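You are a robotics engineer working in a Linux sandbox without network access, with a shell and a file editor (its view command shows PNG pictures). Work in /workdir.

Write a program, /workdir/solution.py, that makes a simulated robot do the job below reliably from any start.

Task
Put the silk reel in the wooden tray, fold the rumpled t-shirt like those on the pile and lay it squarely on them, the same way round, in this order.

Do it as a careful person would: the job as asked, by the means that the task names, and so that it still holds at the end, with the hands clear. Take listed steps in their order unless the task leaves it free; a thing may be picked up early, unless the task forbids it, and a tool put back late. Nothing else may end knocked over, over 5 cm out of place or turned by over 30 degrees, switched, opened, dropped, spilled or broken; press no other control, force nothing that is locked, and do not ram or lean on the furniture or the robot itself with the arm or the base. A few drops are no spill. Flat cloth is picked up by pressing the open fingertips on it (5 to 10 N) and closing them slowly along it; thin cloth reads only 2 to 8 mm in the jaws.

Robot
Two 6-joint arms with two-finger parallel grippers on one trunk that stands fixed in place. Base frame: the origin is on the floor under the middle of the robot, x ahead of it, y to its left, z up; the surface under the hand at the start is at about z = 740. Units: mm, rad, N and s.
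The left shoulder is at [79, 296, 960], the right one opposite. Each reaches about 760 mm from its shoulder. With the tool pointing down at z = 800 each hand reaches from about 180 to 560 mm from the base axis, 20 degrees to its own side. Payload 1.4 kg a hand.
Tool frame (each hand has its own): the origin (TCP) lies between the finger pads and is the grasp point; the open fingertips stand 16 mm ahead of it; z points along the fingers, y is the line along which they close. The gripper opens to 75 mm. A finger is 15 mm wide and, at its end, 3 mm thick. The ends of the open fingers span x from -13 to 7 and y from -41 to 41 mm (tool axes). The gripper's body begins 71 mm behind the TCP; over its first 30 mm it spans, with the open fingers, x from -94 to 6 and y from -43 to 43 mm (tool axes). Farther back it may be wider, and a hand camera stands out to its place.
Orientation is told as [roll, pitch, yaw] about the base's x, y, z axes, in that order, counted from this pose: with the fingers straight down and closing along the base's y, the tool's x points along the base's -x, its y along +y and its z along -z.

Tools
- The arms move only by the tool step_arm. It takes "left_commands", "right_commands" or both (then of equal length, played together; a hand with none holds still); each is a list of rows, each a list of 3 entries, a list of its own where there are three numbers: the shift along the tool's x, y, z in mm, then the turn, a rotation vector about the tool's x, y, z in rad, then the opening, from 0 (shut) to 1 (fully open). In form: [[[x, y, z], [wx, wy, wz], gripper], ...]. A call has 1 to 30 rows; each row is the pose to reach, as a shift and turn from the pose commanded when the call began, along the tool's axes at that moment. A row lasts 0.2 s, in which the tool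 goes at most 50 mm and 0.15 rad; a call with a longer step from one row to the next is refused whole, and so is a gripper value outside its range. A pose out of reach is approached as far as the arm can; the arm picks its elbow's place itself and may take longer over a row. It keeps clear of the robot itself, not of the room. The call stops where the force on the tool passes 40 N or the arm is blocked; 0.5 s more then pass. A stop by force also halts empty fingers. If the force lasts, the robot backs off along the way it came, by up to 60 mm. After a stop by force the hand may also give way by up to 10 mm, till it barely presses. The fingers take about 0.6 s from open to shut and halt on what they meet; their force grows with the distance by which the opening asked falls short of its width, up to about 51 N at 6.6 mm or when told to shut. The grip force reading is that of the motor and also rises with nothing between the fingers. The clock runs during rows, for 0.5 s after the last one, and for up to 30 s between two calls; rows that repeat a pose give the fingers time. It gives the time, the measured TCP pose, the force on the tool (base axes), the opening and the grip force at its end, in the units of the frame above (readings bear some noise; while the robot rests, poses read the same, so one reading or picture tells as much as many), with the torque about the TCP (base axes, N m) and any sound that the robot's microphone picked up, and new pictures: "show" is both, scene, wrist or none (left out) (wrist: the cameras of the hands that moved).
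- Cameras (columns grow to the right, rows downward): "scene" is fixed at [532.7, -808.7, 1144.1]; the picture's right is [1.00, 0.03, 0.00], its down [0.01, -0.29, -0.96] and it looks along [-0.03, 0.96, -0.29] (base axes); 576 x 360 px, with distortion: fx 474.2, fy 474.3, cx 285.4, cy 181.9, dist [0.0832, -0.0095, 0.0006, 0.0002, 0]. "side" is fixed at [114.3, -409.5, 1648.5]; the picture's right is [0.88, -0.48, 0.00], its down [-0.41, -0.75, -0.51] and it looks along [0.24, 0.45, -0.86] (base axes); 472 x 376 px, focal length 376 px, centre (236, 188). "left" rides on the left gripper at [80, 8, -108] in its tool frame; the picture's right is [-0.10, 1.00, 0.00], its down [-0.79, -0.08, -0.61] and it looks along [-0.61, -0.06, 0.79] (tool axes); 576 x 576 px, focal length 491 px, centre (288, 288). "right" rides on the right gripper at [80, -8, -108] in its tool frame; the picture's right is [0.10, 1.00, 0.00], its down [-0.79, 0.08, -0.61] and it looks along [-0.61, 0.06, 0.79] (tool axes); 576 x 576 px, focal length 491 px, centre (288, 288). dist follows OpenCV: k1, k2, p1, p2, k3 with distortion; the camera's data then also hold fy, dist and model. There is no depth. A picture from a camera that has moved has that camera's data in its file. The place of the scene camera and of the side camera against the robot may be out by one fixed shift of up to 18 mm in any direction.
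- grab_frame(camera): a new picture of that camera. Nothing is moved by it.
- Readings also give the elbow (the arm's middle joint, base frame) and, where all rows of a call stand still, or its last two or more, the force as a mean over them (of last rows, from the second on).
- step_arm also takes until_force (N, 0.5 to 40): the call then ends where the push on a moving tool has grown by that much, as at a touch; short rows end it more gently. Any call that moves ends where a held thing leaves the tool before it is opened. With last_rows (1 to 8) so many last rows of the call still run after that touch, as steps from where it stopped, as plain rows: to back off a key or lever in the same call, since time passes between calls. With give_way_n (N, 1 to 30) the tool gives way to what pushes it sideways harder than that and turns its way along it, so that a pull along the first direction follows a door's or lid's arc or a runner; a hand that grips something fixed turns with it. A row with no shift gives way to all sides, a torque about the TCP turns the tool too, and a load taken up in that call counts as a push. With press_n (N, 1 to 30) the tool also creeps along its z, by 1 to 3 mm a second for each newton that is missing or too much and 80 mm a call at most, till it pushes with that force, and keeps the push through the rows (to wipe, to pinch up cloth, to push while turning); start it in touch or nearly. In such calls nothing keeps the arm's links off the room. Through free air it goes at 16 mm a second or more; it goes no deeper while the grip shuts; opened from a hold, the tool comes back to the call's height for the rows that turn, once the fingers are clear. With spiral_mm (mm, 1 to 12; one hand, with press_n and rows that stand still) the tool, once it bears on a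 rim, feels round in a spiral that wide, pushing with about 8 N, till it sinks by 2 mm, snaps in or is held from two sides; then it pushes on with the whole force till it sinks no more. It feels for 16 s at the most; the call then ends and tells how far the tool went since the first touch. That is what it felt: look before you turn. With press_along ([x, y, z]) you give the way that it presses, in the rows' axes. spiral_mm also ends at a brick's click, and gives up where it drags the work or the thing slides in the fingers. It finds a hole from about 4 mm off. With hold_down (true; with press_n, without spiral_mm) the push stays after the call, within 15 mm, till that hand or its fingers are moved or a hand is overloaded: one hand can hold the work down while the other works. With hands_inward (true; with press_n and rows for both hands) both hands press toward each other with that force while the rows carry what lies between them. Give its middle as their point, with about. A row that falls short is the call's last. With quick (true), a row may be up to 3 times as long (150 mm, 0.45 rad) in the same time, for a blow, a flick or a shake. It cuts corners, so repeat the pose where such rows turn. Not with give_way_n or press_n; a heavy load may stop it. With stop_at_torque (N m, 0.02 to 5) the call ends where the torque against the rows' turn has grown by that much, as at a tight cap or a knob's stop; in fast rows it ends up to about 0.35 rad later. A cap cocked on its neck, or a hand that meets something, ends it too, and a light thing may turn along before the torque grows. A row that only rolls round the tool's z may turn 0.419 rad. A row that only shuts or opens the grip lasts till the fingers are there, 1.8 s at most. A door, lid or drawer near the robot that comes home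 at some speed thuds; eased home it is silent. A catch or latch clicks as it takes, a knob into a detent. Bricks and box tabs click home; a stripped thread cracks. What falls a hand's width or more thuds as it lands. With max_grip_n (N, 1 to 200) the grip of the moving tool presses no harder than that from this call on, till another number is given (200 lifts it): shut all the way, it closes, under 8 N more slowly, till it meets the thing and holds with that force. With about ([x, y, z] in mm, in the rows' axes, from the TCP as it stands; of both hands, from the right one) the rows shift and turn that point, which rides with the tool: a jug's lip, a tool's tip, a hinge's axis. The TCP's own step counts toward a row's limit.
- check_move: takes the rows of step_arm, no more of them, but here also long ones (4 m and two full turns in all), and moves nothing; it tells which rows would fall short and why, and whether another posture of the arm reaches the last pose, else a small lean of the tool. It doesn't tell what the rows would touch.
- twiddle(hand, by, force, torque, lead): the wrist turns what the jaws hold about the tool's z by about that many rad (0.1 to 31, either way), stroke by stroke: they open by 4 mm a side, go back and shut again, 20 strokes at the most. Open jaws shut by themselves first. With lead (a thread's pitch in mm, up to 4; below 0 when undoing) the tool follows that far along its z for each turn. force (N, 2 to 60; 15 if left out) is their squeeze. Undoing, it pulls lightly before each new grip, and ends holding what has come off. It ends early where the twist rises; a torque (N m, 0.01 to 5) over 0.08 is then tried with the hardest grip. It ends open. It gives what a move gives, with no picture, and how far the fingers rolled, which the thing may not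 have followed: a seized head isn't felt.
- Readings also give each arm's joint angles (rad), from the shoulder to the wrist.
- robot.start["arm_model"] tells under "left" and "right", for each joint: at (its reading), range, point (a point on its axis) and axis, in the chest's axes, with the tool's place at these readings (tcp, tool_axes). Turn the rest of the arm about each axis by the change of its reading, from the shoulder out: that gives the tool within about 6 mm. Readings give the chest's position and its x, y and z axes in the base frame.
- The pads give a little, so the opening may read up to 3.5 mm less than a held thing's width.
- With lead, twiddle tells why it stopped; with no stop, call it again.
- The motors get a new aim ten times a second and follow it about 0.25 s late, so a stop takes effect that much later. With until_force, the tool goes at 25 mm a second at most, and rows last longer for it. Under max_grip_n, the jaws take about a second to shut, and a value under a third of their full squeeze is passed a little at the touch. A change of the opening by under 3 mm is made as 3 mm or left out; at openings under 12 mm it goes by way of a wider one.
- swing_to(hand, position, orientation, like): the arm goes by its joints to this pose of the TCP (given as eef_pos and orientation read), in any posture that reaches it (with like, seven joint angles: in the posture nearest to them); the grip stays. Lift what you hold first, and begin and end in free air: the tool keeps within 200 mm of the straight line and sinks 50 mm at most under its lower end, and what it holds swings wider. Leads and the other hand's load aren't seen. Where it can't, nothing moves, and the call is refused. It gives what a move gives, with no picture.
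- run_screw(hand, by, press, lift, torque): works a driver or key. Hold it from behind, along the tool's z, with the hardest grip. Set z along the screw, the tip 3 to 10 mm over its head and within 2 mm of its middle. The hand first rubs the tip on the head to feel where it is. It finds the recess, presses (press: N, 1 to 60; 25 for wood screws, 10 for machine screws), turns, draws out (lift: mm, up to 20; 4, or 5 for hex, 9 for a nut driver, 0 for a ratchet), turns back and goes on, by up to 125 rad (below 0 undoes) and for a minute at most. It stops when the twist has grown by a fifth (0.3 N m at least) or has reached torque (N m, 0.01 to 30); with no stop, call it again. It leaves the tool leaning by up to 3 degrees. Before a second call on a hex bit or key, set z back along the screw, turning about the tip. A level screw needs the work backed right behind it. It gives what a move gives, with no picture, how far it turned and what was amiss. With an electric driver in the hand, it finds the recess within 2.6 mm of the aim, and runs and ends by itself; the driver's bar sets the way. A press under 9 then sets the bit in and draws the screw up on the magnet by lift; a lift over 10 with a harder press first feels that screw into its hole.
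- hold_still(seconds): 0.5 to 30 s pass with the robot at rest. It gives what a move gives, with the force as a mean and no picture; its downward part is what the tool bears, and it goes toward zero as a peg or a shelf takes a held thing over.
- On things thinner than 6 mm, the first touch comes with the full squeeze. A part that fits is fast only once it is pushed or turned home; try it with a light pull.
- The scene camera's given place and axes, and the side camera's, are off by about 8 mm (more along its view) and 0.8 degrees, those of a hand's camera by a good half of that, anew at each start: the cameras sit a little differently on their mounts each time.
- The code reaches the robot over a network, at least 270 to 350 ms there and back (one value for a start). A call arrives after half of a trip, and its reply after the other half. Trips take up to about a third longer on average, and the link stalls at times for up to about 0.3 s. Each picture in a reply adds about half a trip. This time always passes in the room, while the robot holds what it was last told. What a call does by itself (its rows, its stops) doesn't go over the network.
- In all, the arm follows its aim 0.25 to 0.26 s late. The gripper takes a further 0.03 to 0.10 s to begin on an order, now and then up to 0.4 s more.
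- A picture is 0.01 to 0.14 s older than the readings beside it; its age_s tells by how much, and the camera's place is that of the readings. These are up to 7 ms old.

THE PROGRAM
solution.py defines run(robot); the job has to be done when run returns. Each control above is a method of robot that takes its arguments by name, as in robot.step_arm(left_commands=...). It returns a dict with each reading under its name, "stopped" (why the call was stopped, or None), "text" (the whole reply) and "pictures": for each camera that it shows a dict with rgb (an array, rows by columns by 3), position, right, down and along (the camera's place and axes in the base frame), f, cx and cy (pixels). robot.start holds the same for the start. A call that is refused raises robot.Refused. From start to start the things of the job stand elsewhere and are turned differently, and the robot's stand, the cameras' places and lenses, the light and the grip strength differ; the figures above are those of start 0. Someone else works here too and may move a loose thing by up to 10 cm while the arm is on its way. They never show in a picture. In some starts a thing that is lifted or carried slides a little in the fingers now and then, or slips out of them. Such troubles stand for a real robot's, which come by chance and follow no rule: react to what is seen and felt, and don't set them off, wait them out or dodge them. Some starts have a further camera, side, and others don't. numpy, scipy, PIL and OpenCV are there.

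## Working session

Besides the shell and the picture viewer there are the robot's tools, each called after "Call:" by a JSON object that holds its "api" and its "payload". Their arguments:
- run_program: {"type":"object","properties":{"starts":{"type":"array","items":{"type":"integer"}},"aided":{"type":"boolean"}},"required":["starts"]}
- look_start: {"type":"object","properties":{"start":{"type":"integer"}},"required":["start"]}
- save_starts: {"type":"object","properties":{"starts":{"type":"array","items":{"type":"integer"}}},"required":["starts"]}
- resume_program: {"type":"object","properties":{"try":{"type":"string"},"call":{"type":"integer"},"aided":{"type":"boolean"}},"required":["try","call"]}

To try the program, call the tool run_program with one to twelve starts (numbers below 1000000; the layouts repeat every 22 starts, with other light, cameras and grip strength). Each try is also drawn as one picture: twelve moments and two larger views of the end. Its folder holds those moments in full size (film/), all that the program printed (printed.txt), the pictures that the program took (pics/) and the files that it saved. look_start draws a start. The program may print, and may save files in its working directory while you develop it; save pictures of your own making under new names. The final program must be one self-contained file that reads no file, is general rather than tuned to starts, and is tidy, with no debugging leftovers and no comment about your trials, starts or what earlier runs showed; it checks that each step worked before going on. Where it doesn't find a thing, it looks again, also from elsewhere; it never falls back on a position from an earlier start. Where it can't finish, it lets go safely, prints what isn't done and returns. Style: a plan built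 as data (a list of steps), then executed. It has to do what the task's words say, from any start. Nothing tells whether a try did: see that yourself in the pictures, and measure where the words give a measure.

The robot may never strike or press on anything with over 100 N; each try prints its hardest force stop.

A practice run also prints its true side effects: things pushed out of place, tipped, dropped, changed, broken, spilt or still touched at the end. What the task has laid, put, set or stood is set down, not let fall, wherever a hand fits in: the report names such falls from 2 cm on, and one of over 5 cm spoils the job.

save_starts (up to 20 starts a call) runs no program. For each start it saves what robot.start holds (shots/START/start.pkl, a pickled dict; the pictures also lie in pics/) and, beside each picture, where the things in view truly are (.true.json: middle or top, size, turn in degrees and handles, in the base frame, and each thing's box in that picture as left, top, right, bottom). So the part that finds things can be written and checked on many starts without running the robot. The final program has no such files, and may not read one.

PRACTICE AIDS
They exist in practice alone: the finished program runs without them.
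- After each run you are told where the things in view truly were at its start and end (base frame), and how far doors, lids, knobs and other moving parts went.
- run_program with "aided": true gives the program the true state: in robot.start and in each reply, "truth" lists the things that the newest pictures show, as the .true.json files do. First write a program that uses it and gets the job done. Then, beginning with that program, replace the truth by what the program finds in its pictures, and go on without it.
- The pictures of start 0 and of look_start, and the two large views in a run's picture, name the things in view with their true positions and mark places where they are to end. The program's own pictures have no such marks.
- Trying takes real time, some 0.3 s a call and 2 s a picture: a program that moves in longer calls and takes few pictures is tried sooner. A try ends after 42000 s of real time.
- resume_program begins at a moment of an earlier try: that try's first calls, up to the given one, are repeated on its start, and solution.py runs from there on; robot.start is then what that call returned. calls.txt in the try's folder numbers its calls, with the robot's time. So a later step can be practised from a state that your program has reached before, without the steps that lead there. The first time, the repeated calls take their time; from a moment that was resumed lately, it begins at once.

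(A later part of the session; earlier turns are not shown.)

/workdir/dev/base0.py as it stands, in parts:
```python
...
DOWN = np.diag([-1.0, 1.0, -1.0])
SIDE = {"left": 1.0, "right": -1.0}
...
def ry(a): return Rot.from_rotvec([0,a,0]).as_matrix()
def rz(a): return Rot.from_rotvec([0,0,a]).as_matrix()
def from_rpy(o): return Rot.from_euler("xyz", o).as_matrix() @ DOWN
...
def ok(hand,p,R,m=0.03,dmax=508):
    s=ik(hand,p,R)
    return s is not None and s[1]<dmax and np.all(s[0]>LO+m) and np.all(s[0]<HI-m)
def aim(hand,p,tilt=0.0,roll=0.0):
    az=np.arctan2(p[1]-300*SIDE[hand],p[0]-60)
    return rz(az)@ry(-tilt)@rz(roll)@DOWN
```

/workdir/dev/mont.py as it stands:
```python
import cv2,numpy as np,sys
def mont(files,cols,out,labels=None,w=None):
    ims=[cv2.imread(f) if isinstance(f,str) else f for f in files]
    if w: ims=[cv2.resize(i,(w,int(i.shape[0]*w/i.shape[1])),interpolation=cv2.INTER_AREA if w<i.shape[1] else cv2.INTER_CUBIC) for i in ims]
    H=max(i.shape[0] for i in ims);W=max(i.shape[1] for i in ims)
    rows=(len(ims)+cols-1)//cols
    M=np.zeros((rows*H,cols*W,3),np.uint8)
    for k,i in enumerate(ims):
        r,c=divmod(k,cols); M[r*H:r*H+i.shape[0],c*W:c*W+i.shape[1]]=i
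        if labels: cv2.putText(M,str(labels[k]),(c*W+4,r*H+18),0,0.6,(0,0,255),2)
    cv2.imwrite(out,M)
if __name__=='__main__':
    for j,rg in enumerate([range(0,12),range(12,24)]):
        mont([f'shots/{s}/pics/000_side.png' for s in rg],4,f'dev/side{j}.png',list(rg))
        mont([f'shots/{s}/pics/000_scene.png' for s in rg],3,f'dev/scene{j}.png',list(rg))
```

View /workdir/dev/t.png

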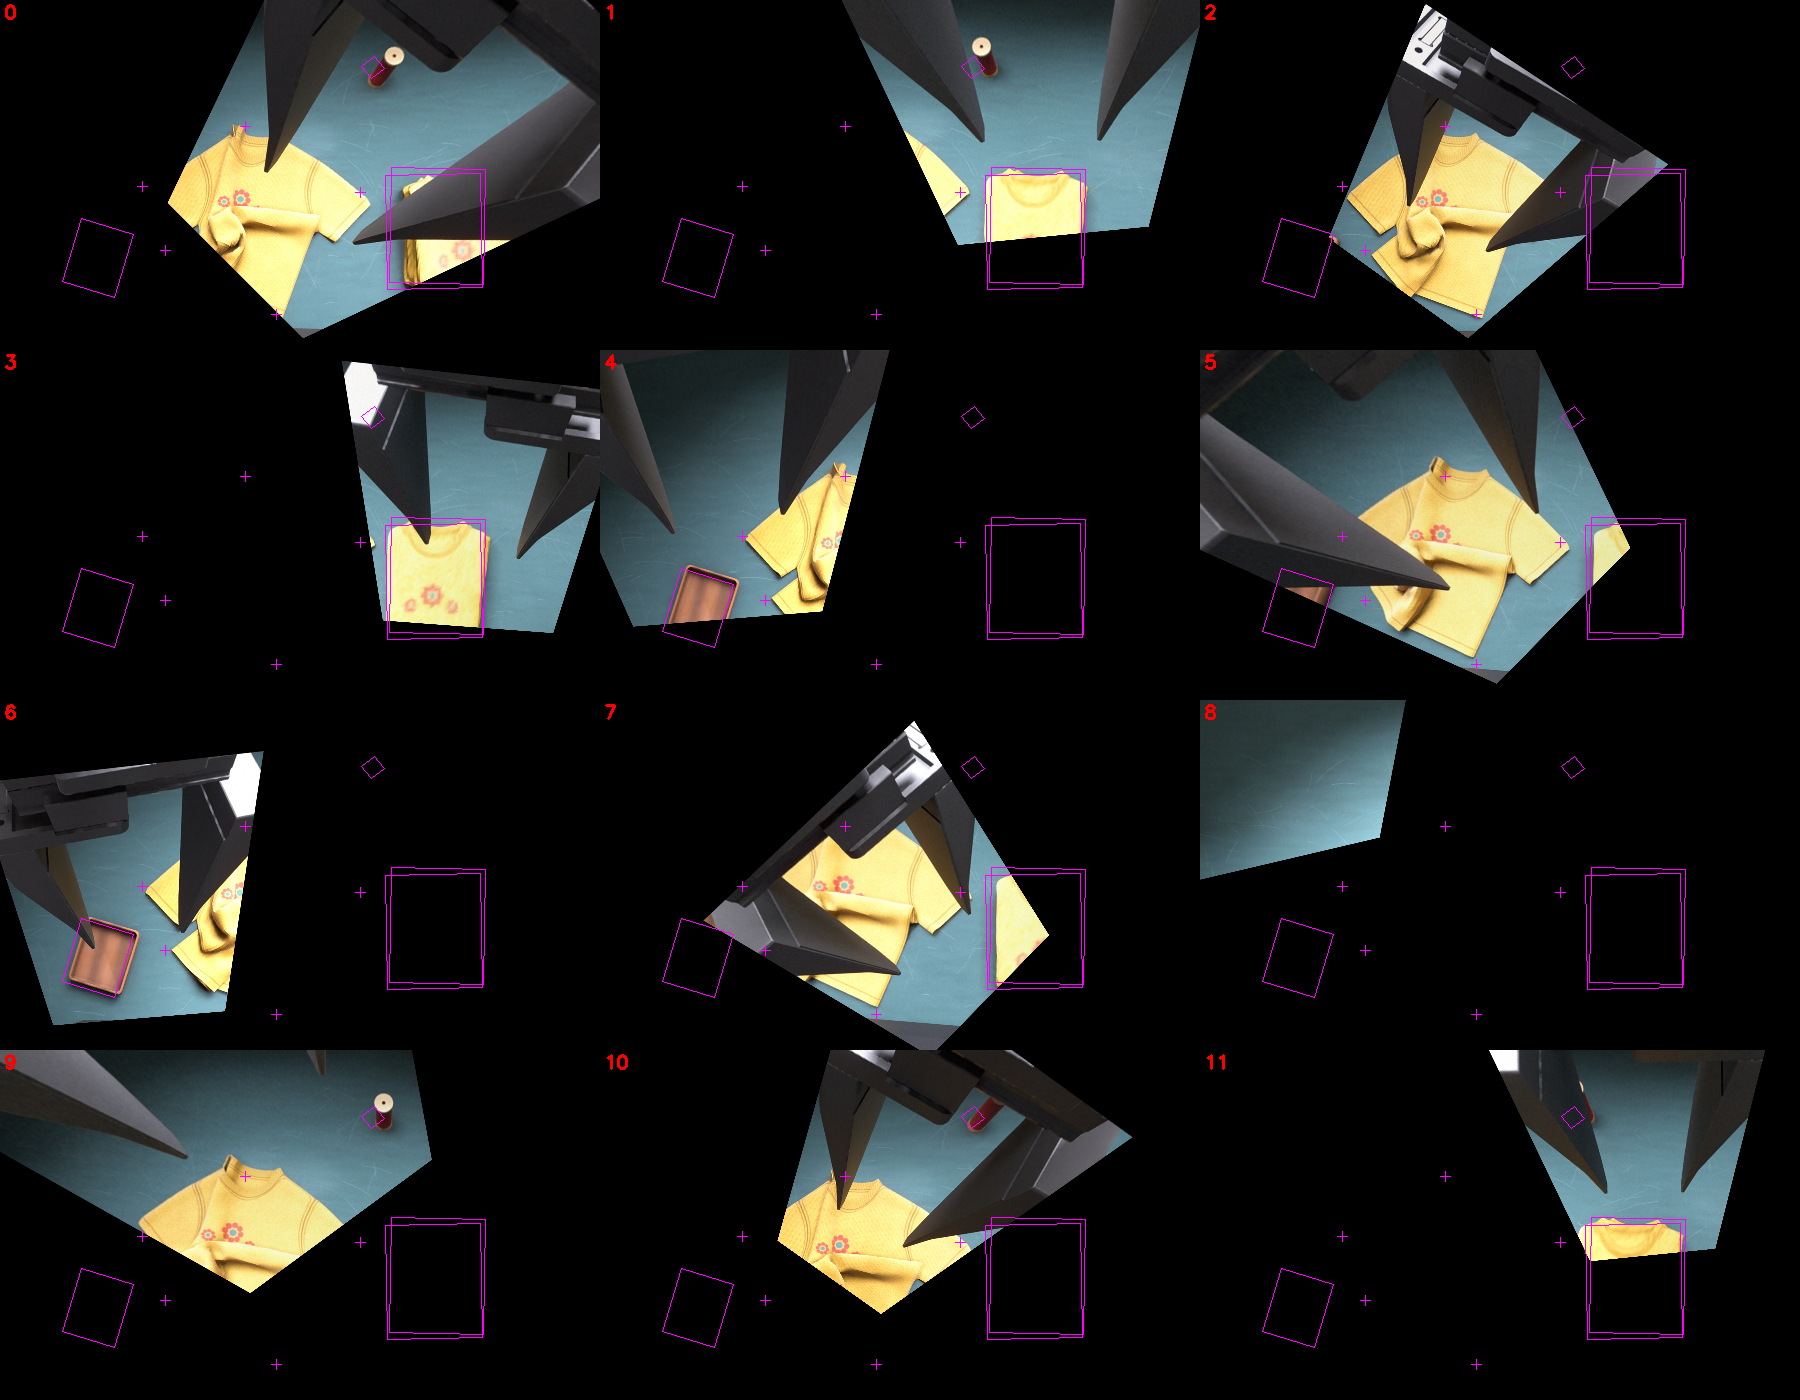

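```bash
cd /workdir; cat > dev/bot1.py <<'E'
REC=[]
class Bot:
    def __init__(s, robot):
        s.r=robot; s.last=robot.start; s.truth=robot.start.get('truth')
        s.cmd={}; s.grip={}
        for h in SIDE:
            s.sync(h); w=s.last[h+'_gripper_width']; s.grip[h]=w/75 if w>12 else 0.0
    def pose(s,h): return np.array(s.last[h+'_eef_pos']),from_rpy(s.last[h+'_orientation'])
    def sync(s,h): s.cmd[h]=s.pose(h)
    def shirt(s): return [t for t in s.truth if t['name'].startswith('rumpled')][0]
    def call(s,name,**k):
        t=time.time()
        r=getattr(s.r,name)(**k)
        REC.append((name,k,r))
        if 't' in r: s.last=r
        if r.get('truth'): s.truth=r['truth']
        extra=[l for l in r['text'].split('\n') if not l.startswith(('t:','left','right','chest'))]
        print(len(REC),name,'real %.1f'%(time.time()-t),'t',r.get('t'),r.get('stopped'),extra,flush=True)
        return r
    def snap(s,*cams):
        for c in cams or ('side','scene'): s.call('grab_frame',camera=c)
        try:
            t=s.shirt(); print('    shirt',{k:v for k,v in t.items() if k not in('name','box')})
        except IndexError: pass
        pickle.dump(REC,open('rec.pkl','wb'))
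    def rows(s,tracks,grips=None,**k):
        for h,tr in tracks.items():
            p0,R0=s.cmd[h]
            g=grips[h] if grips and h in grips else [s.grip[h]]*len(tr)
            k[h+'_commands']=[[(R0.T@(p-p0)).tolist(),Rot.from_matrix(R0.T@R).as_rotvec().tolist(),float(gi)] for (p,R),gi in zip(tr,g)]
            s.cmd[h]=tr[-1]; s.grip[h]=g[-1]
            bad=[i for i,(p,R) in enumerate(tr) if not ok(h,p,R,0.0,514)]
            if bad: print('    UNREACHABLE',h,bad,tr[bad[0]][0])
        r=s.call('step_arm',**k)
        for h in tracks:
            print('   ',h,r[h+'_eef_pos'],'err',np.round(s.pose(h)[0]-s.cmd[h][0],1),np.round(Rot.from_matrix(s.pose(h)[1]@s.cmd[h][1].T).as_rotvec(),3),'F',r[h+'_force'],'w',r[h+'_gripper_width'],r[h+'_gripper_force'])
            if r['stopped'] or 'press_n' in k: s.sync(h)
        return r
    def path(s,ways,grip={},speed=40,hold=0,**k):
        cur={h:s.cmd[h] for h in ways[0]}; tr={h:[] for h in cur}
        for w in ways:
            n=1
            for h,(p,R) in w.items():
                n=max(n,int(np.ceil(np.linalg.norm(p-cur[h][0])/speed)),int(np.ceil(Rot.from_matrix(cur[h][1].T@R).magnitude()/0.14)))
            for h,(p,R) in w.items():
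                p0,R0=cur[h]; v=Rot.from_matrix(R0.T@R).as_rotvec()
                tr[h]+=[(p0+(np.array(p,float)-p0)*(i+1)/n,R0@Rot.from_rotvec(v*(i+1)/n).as_matrix()) for i in range(n)]
                cur[h]=tr[h][-1]
        for h in tr: tr[h]+=[tr[h][-1]]*hold
        s.grip.update(grip)
        N=len(tr[h])
        for i in range(0,N,30):
            r=s.rows({h:t[i:i+30] for h,t in tr.items()},**k)
            if r['stopped']: break
        return r
    def move(s,goals,**k): return s.path([goals],**k)
    def jaws(s,g,n=5,**k):
        return s.rows({h:[s.cmd[h]]*n for h in g},{h:list(np.linspace(s.grip[h],g[h],n+1)[1:]) for h in g},**k)
def pose(h,p,tilt=0,roll=0):
    p=np.array(p,float); return p,aim(h,p,np.radians(tilt),np.radians(roll))
def posey(p,tilt=0,yaw=0):
    return np.array(p,float),rz(np.radians(yaw))@ry(-np.radians(tilt))@DOWN
E
cat > dev/exp2.py <<'E'
def run(robot):
    b=Bot(robot)
    c=np.array(b.shirt()['own_corners'])
    L=c[0,:2]+[5,-35]; R=c[1,:2]+[30,30]
    b.move({'left':posey([*L,800]),'right':posey([*R,800])},grip={'left':.6,'right':.6},show='wrist')
    b.move({'left':posey([*L,764]),'right':posey([*R,764])},speed=15)
    b.jaws({'left':.6,'right':.6},n=5,press_n=7,show='wrist')
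    b.jaws({'left':0,'right':0},n=10,press_n=7,show='wrist')
    b.snap()
    b.move({'left':posey([*L,830]),'right':posey([*R,830])},speed=15,show='wrist')
    b.snap()
    b.move({'left':posey([330,120,1000],15),'right':posey([330,-120,1000],15)},speed=30)
    b.snap()
    b.move({'left':posey([400,125,1230],65),'right':posey([400,-125,1230],65)},speed=30,hold=5)
    b.snap()
E
cat dev/base0.py dev/bot1.py dev/exp2.py > solution.py
```

```text
(no output)
```

Call:
{"api": "run_program", "payload": {"starts": [15], "aided": true}}

```text
start 15: the program ran to its end; ended at 27 s after 15 calls; force stops 0; side effects: ct top is still touched; picture: runs/004_start15/film.png
truly, at the start (base frame, mm): silk reel middle [532.0, -309.0, 761.0], turned 12.0 degrees; wooden tray top [266.0, 271.0, 744.0], turned -117.0 degrees; rumpled t-shirt middle [411.0, 54.0, 748.0], its own corners (two of the hem, then the upper outer ends) [[331.0, 202.0, 742.0], [216.0, -26.0, 742.0], [467.0, -183.0, 743.0], [458.0, 255.0, 741.0]], the middle of its top edge [586.0, 55.0, 742.0], 67% lying open; wooden tray middle [266.0, 271.0, 750.0], turned -117.0 degrees; folded yellow t-shirt middle [338.0, -367.0, 771.0], turned -89.0 degrees; folded yellow t-shirt middle [349.0, -374.0, 750.0], turned -91.0 degrees
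truly, at the end (base frame, mm): silk reel middle [532.0, -309.0, 761.0], turned 12.0 degrees; wooden tray top [266.0, 271.0, 744.0], turned -117.0 degrees; rumpled t-shirt middle [415.0, -113.0, 964.0], its own corners (two of the hem, then the upper outer ends) [[384.0, -159.0, 949.0], [401.0, -135.0, 1171.0], [454.0, -177.0, 889.0], [342.0, -58.0, 751.0]], the middle of its top edge [425.0, -113.0, 801.0], 14% lying open
err [-0.6  0.2 -1.4] [-0.     0.006 -0.001] F [-0.4, -1.5, 9.1] w 2.6 53.8
5 grab_frame real 7.5 t None None ['taken']
6 grab_frame real 5.3 t None None ['taken']
    shirt {'centre': [409.0, 57.0, 748.0], 'corners': [[447.0, 263.0, 742.0], [220.0, -12.0, 743.0], [456.0, -189.0, 743.0], [601.0, 95.0, 748.0]], 'top_z': 795.0, 'own_corners': [[333.0, 214.0, 742.0], [220.0, -12.0, 743.0], [467.0, -183.0, 742.0], [458.0, 257.0, 741.0]], 'lies_open': 0.68, 'neck': [586.0, 56.0, 742.0]}
7 step_arm real 17.4 t 17.4 None []
    left [327.7, 174.4, 808.6] err [ -8.3   7.4 -21.4] [ 0.041  0.026 -0.003] F [0.0, -0.4, -2.6] w 0.0 41.5
    right [242.9, -1.2, 806.0] err [ -3.1  -5.2 -24. ] [-0.017  0.014  0.002] F [-0.9, -0.1, -2.4] w 2.6 54.1
8 grab_frame real 4.1 t None None ['taken']
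9 grab_frame real 3.0 t None None ['taken']
    shirt {'centre': [406.0, 56.0, 751.0], 'corners': [[447.0, 263.0, 742.0], [213.0, -11.0, 777.0], [456.0, -189.0, 743.0], [600.0, 94.0, 748.0]], 'top_z': 804.0, 'own_corners': [[333.0, 216.0, 742.0], [213.0, -11.0, 777.0], [467.0, -183.0, 742.0], [459.0, 258.0, 741.0]], 'lies_open': 0.69, 'neck': [586.0, 56.0, 742.0]}
10 step_arm real 16.8 t 21.2 None []
    left [327.2, 120.7, 975.2] err [ -2.8   0.7 -24.8] [ 0.048  0.032 -0.   ] F [-1.1, 2.4, -2.9] w 0.0 41.5
    right [325.5, -117.1, 977.1] err [ -4.5   2.9 -22.9] [-0.016  0.018 -0.002] F [0.5, 0.8, -0.4] w 2.6 54.1
11 grab_frame real 2.6 t None None ['taken']
12 grab_frame real 4.1 t None None ['taken']
    shirt {'centre': [413.0, -8.0, 788.0], 'corners': [[378.0, 217.0, 743.0], [245.0, -23.0, 742.0], [463.0, -197.0, 742.0], [588.0, 110.0, 742.0]], 'top_z': 980.0, 'own_corners': [[245.0, -23.0, 742.0], [302.0, -124.0, 944.0], [473.0, -191.0, 741.0], [391.0, 217.0, 742.0]], 'lies_open': 0.57, 'neck': [578.0, 54.0, 742.0]}
13 step_arm real 24.4 t 25.8 None []
    left [402.2, 113.8, 1205.5] err [  2.2 -11.2 -24.5] [0.047 0.029 0.003] F [1.5, 0.2, 0.5] w 0.0 41.3
    right [397.5, -120.7, 1200.9] err [ -2.5   4.3 -29.1] [-0.027  0.038  0.004] F [0.9, -0.3, -2.2] w 2.6 53.7
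14 grab_frame real 2.1 t None None ['taken']
15 grab_frame real 3.6 t None None ['taken']
    shirt {'centre': [416.0, -110.0, 964.0], 'corners': [[488.0, -51.0, 786.0], [321.0, -70.0, 848.0], [394.0, -192.0, 945.0], [487.0, -150.0, 890.0]], 'top_z': 1219.0, 'own_corners': [[384.0, -158.0, 949.0], [401.0, -135.0, 1171.0], [458.0, -174.0, 889.0], [345.0, -52.0, 751.0]], 'lies_open': 0.14, 'neck': [424.0, -108.0, 801.0]}
```

```bash
cd /workdir; head -22 runs/004_start15/printed.txt | cut -c1-300; cat > dev/show.py <<'E'
import sys,pickle,cv2,numpy as np
sys.path.insert(0,'/workdir/dev')
from mont import mont
import glob
def recs(run):
    d=sorted(glob.glob(f'/workdir/runs/{run}_*'))[-1]
    return pickle.load(open(d+'/rec.pkl','rb'))
if __name__=='__main__':
    run=sys.argv[1]; cams=sys.argv[2].split(','); cols=int(sys.argv[3]); w=int(sys.argv[4])
    lo=int(sys.argv[5]) if len(sys.argv)>5 else 0; hi=int(sys.argv[6]) if len(sys.argv)>6 else 10**6
    ims=[];lab=[]
    for i,(n,k,r) in enumerate(recs(run)):
        for c,p in (r.get('pictures') or {}).items():
            if c in cams and lo<=i+1<=hi: ims.append(np.ascontiguousarray(p['rgb'][...,::-1])); lab.append(f'{i+1}{c}')
    mont(ims,cols,'/workdir/dev/t.png',lab,w)
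E
python3 dev/show.py 004 left,right,side,scene 4 470
```

```text
1 step_arm real 1.8 t 2.1 None []
    left [337.0, 163.9, 804.7] err [ 1.  -3.1  4.7] [-0.009 -0.009 -0.   ] F [-1.3, -1.2, 1.8] w 44.9 0.0
    right [246.3, 3.0, 803.5] err [ 0.3 -1.   3.5] [0.007 0.    0.005] F [-0.9, -1.0, 1.0] w 44.9 0.1
2 step_arm real 4.0 t 3.8 None []
    left [337.9, 163.7, 768.3] err [ 1.9 -3.3  4.3] [-0.007 -0.007 -0.   ] F [0.2, -0.9, 0.7] w 44.9 0.1
    right [247.9, 6.4, 769.3] err [1.9 2.4 5.3] [ 0.012 -0.003  0.004] F [0.2, 0.4, 1.4] w 44.9 0.0
3 step_arm real 17.3 t 5.7 None []
    left [338.2, 163.1, 761.4] err [ 2.2 -3.9 -2.6] [-0.012 -0.007 -0.   ] F [0.3, -0.8, 6.0] w 44.9 0.0
    right [248.1, 6.9, 759.7] err [ 2.1  2.9 -4.3] [ 0.014 -0.006  0.003] F [-0.8, -1.8, 5.0] w 44.9 0.0
4 step_arm real 100.7 t 14.4 None []
    left [339.8, 156.4, 760.2] err [ 1.6 -6.7 -1.2] [-0.033 -0.003 -0.002] F [-0.2, -1.7, 9.2] w 1.7 1.3
    right [247.5, 7.1, 758.3] err [-0.6  0.2 -1.4] [-0.     0.006 -0.001] F [-0.4, -1.5, 9.1] w 2.6 53.8
5 grab_frame real 7.5 t None None ['taken']
6 grab_frame real 5.3 t None None ['taken']
    shirt {'centre': [409.0, 57.0, 748.0], 'corners': [[447.0, 263.0, 742.0], [220.0, -12.0, 743.0], [456.0, -189.0, 743.0], [601.0, 95.0, 748.0]], 'top_z': 795.0, 'own_corners': [[333.0, 214.0, 742.0], [220.0, -12.0, 743.0], [467.0, -183.0, 742.0], [458.0, 257.0, 741.0]], 'lies_open': 0.68, 'neck':
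7 step_arm real 17.4 t 17.4 None []
    left [327.7, 174.4, 808.6] err [ -8.3   7.4 -21.4] [ 0.041  0.026 -0.003] F [0.0, -0.4, -2.6] w 0.0 41.5
    right [242.9, -1.2, 806.0] err [ -3.1  -5.2 -24. ] [-0.017  0.014  0.002] F [-0.9, -0.1, -2.4] w 2.6 54.1
8 grab_frame real 4.1 t None None ['taken']
9 grab_frame real 3.0 t None None ['taken']
    shirt {'centre': [406.0, 56.0, 751.0], 'corners': [[447.0, 263.0, 742.0], [213.0, -11.0, 777.0], [456.0, -189.0, 743.0], [600.0, 94.0, 748.0]], 'top_z': 804.0, 'own_corners': [[333.0, 216.0, 742.0], [213.0, -11.0, 777.0], [467.0, -183.0, 742.0], [459.0, 258.0, 741.0]], 'lies_open': 0.69, 'neck':
10 step_arm real 16.8 t 21.2 None []
```

View /workdir/dev/t.png

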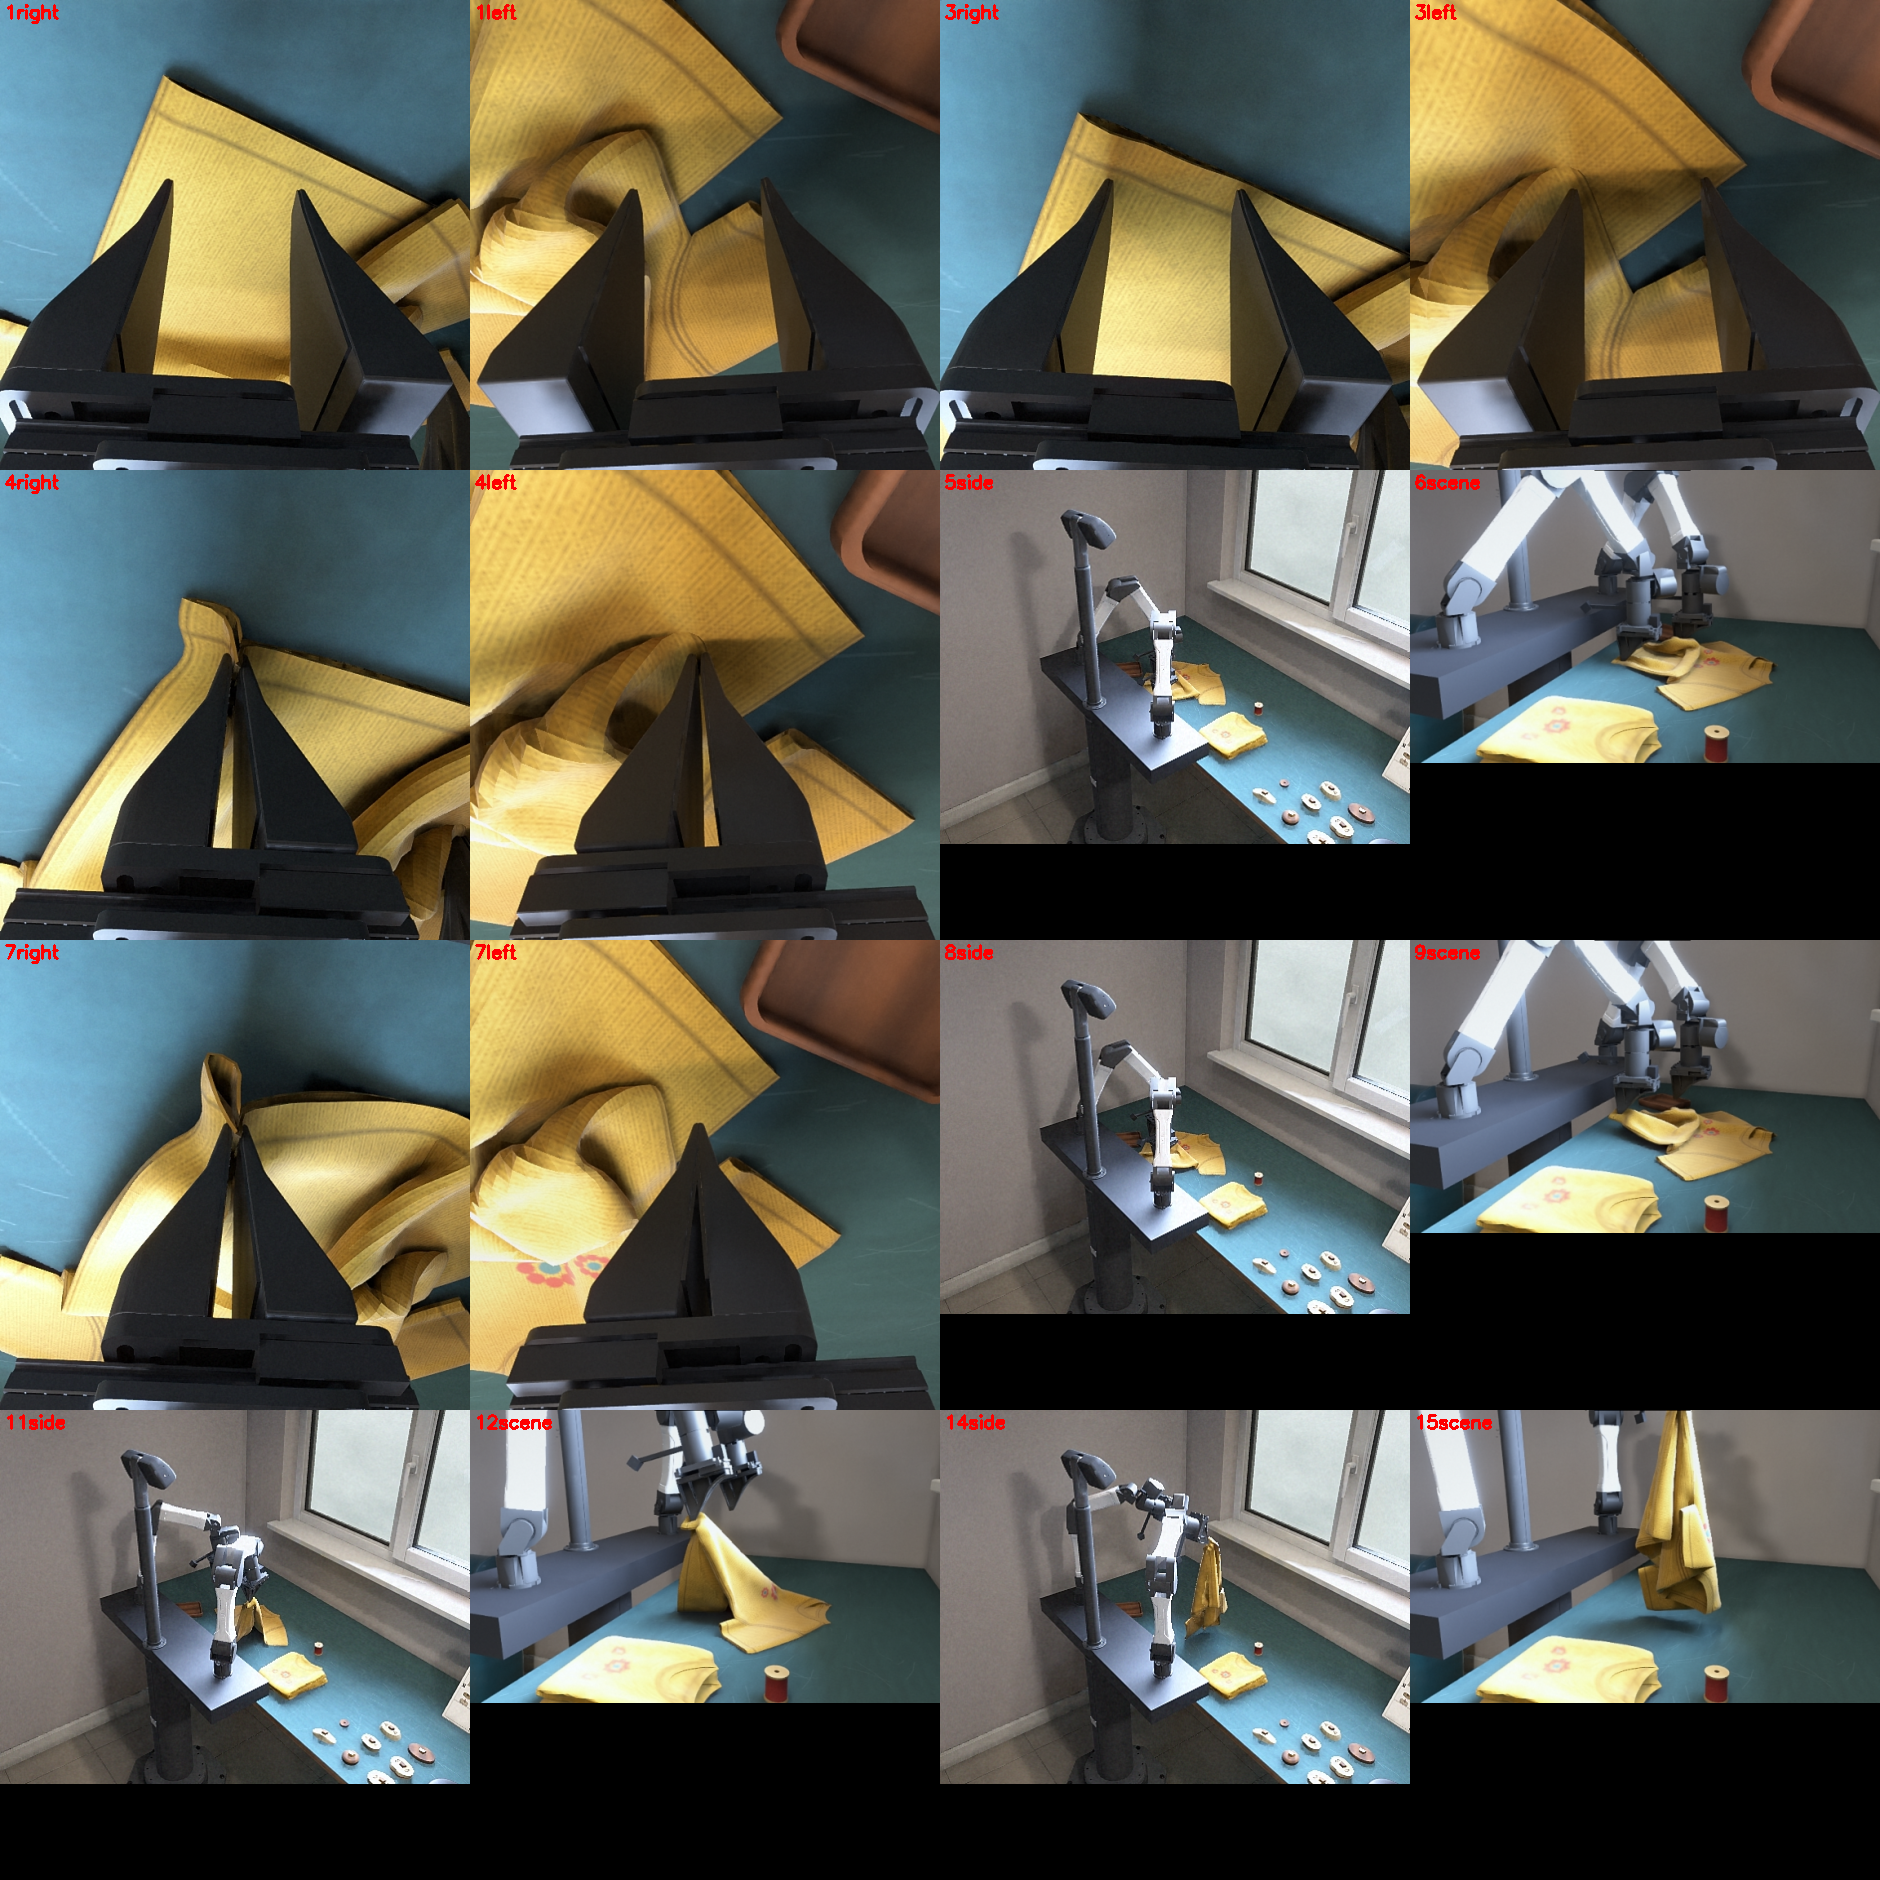

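```bash
cd /workdir; cat > dev/exp3.py <<'E'
def run(robot):
    b=Bot(robot); REC.append(('start',{},robot.start))
    print('T0',time.time())
    def P(h,r,az,z,tilt,roll=0):
        az=np.radians(az)*-SIDE[h];p=np.array([60+r*np.cos(az),300*SIDE[h]+r*np.sin(az),z])
        return p,aim(h,p,np.radians(tilt),np.radians(roll)*SIDE[h])
    A=[(300,40,1010,0,0),(280,35,950,-15,0),(380,35,1000,5,0),(400,40,900,0,30),(400,30,900,0,-40),(450,30,860,0,0),(520,30,880,20,0),(330,55,880,0,50),(250,55,900,-10,0)]
    B=[(250,-10,1010,0,0),(260,0,950,-15,0),(350,0,1000,0,0),(400,-5,900,0,30),(400,0,900,0,-40),(450,0,860,0,0),(500,0,900,20,0),(300,0,880,0,-50),(250,0,900,-10,0)]
    for i,(x,y) in enumerate(zip(A,B)):
        b.move({'left':P('left',*x),'right':P('right',*y)},show='wrist',hold=1)
    for i,(x,y) in enumerate(zip(A,B)):
        b.move({'left':P('left',*y),'right':P('right',*x)},show='wrist',hold=1,grip={h:[1,1,1,1,1,1,.6,.3,0][i] for h in SIDE})
    b.snap()
    print('T1',time.time())
E
cat dev/base0.py dev/bot1.py dev/exp3.py > solution.py
```

```text
(no output)
```

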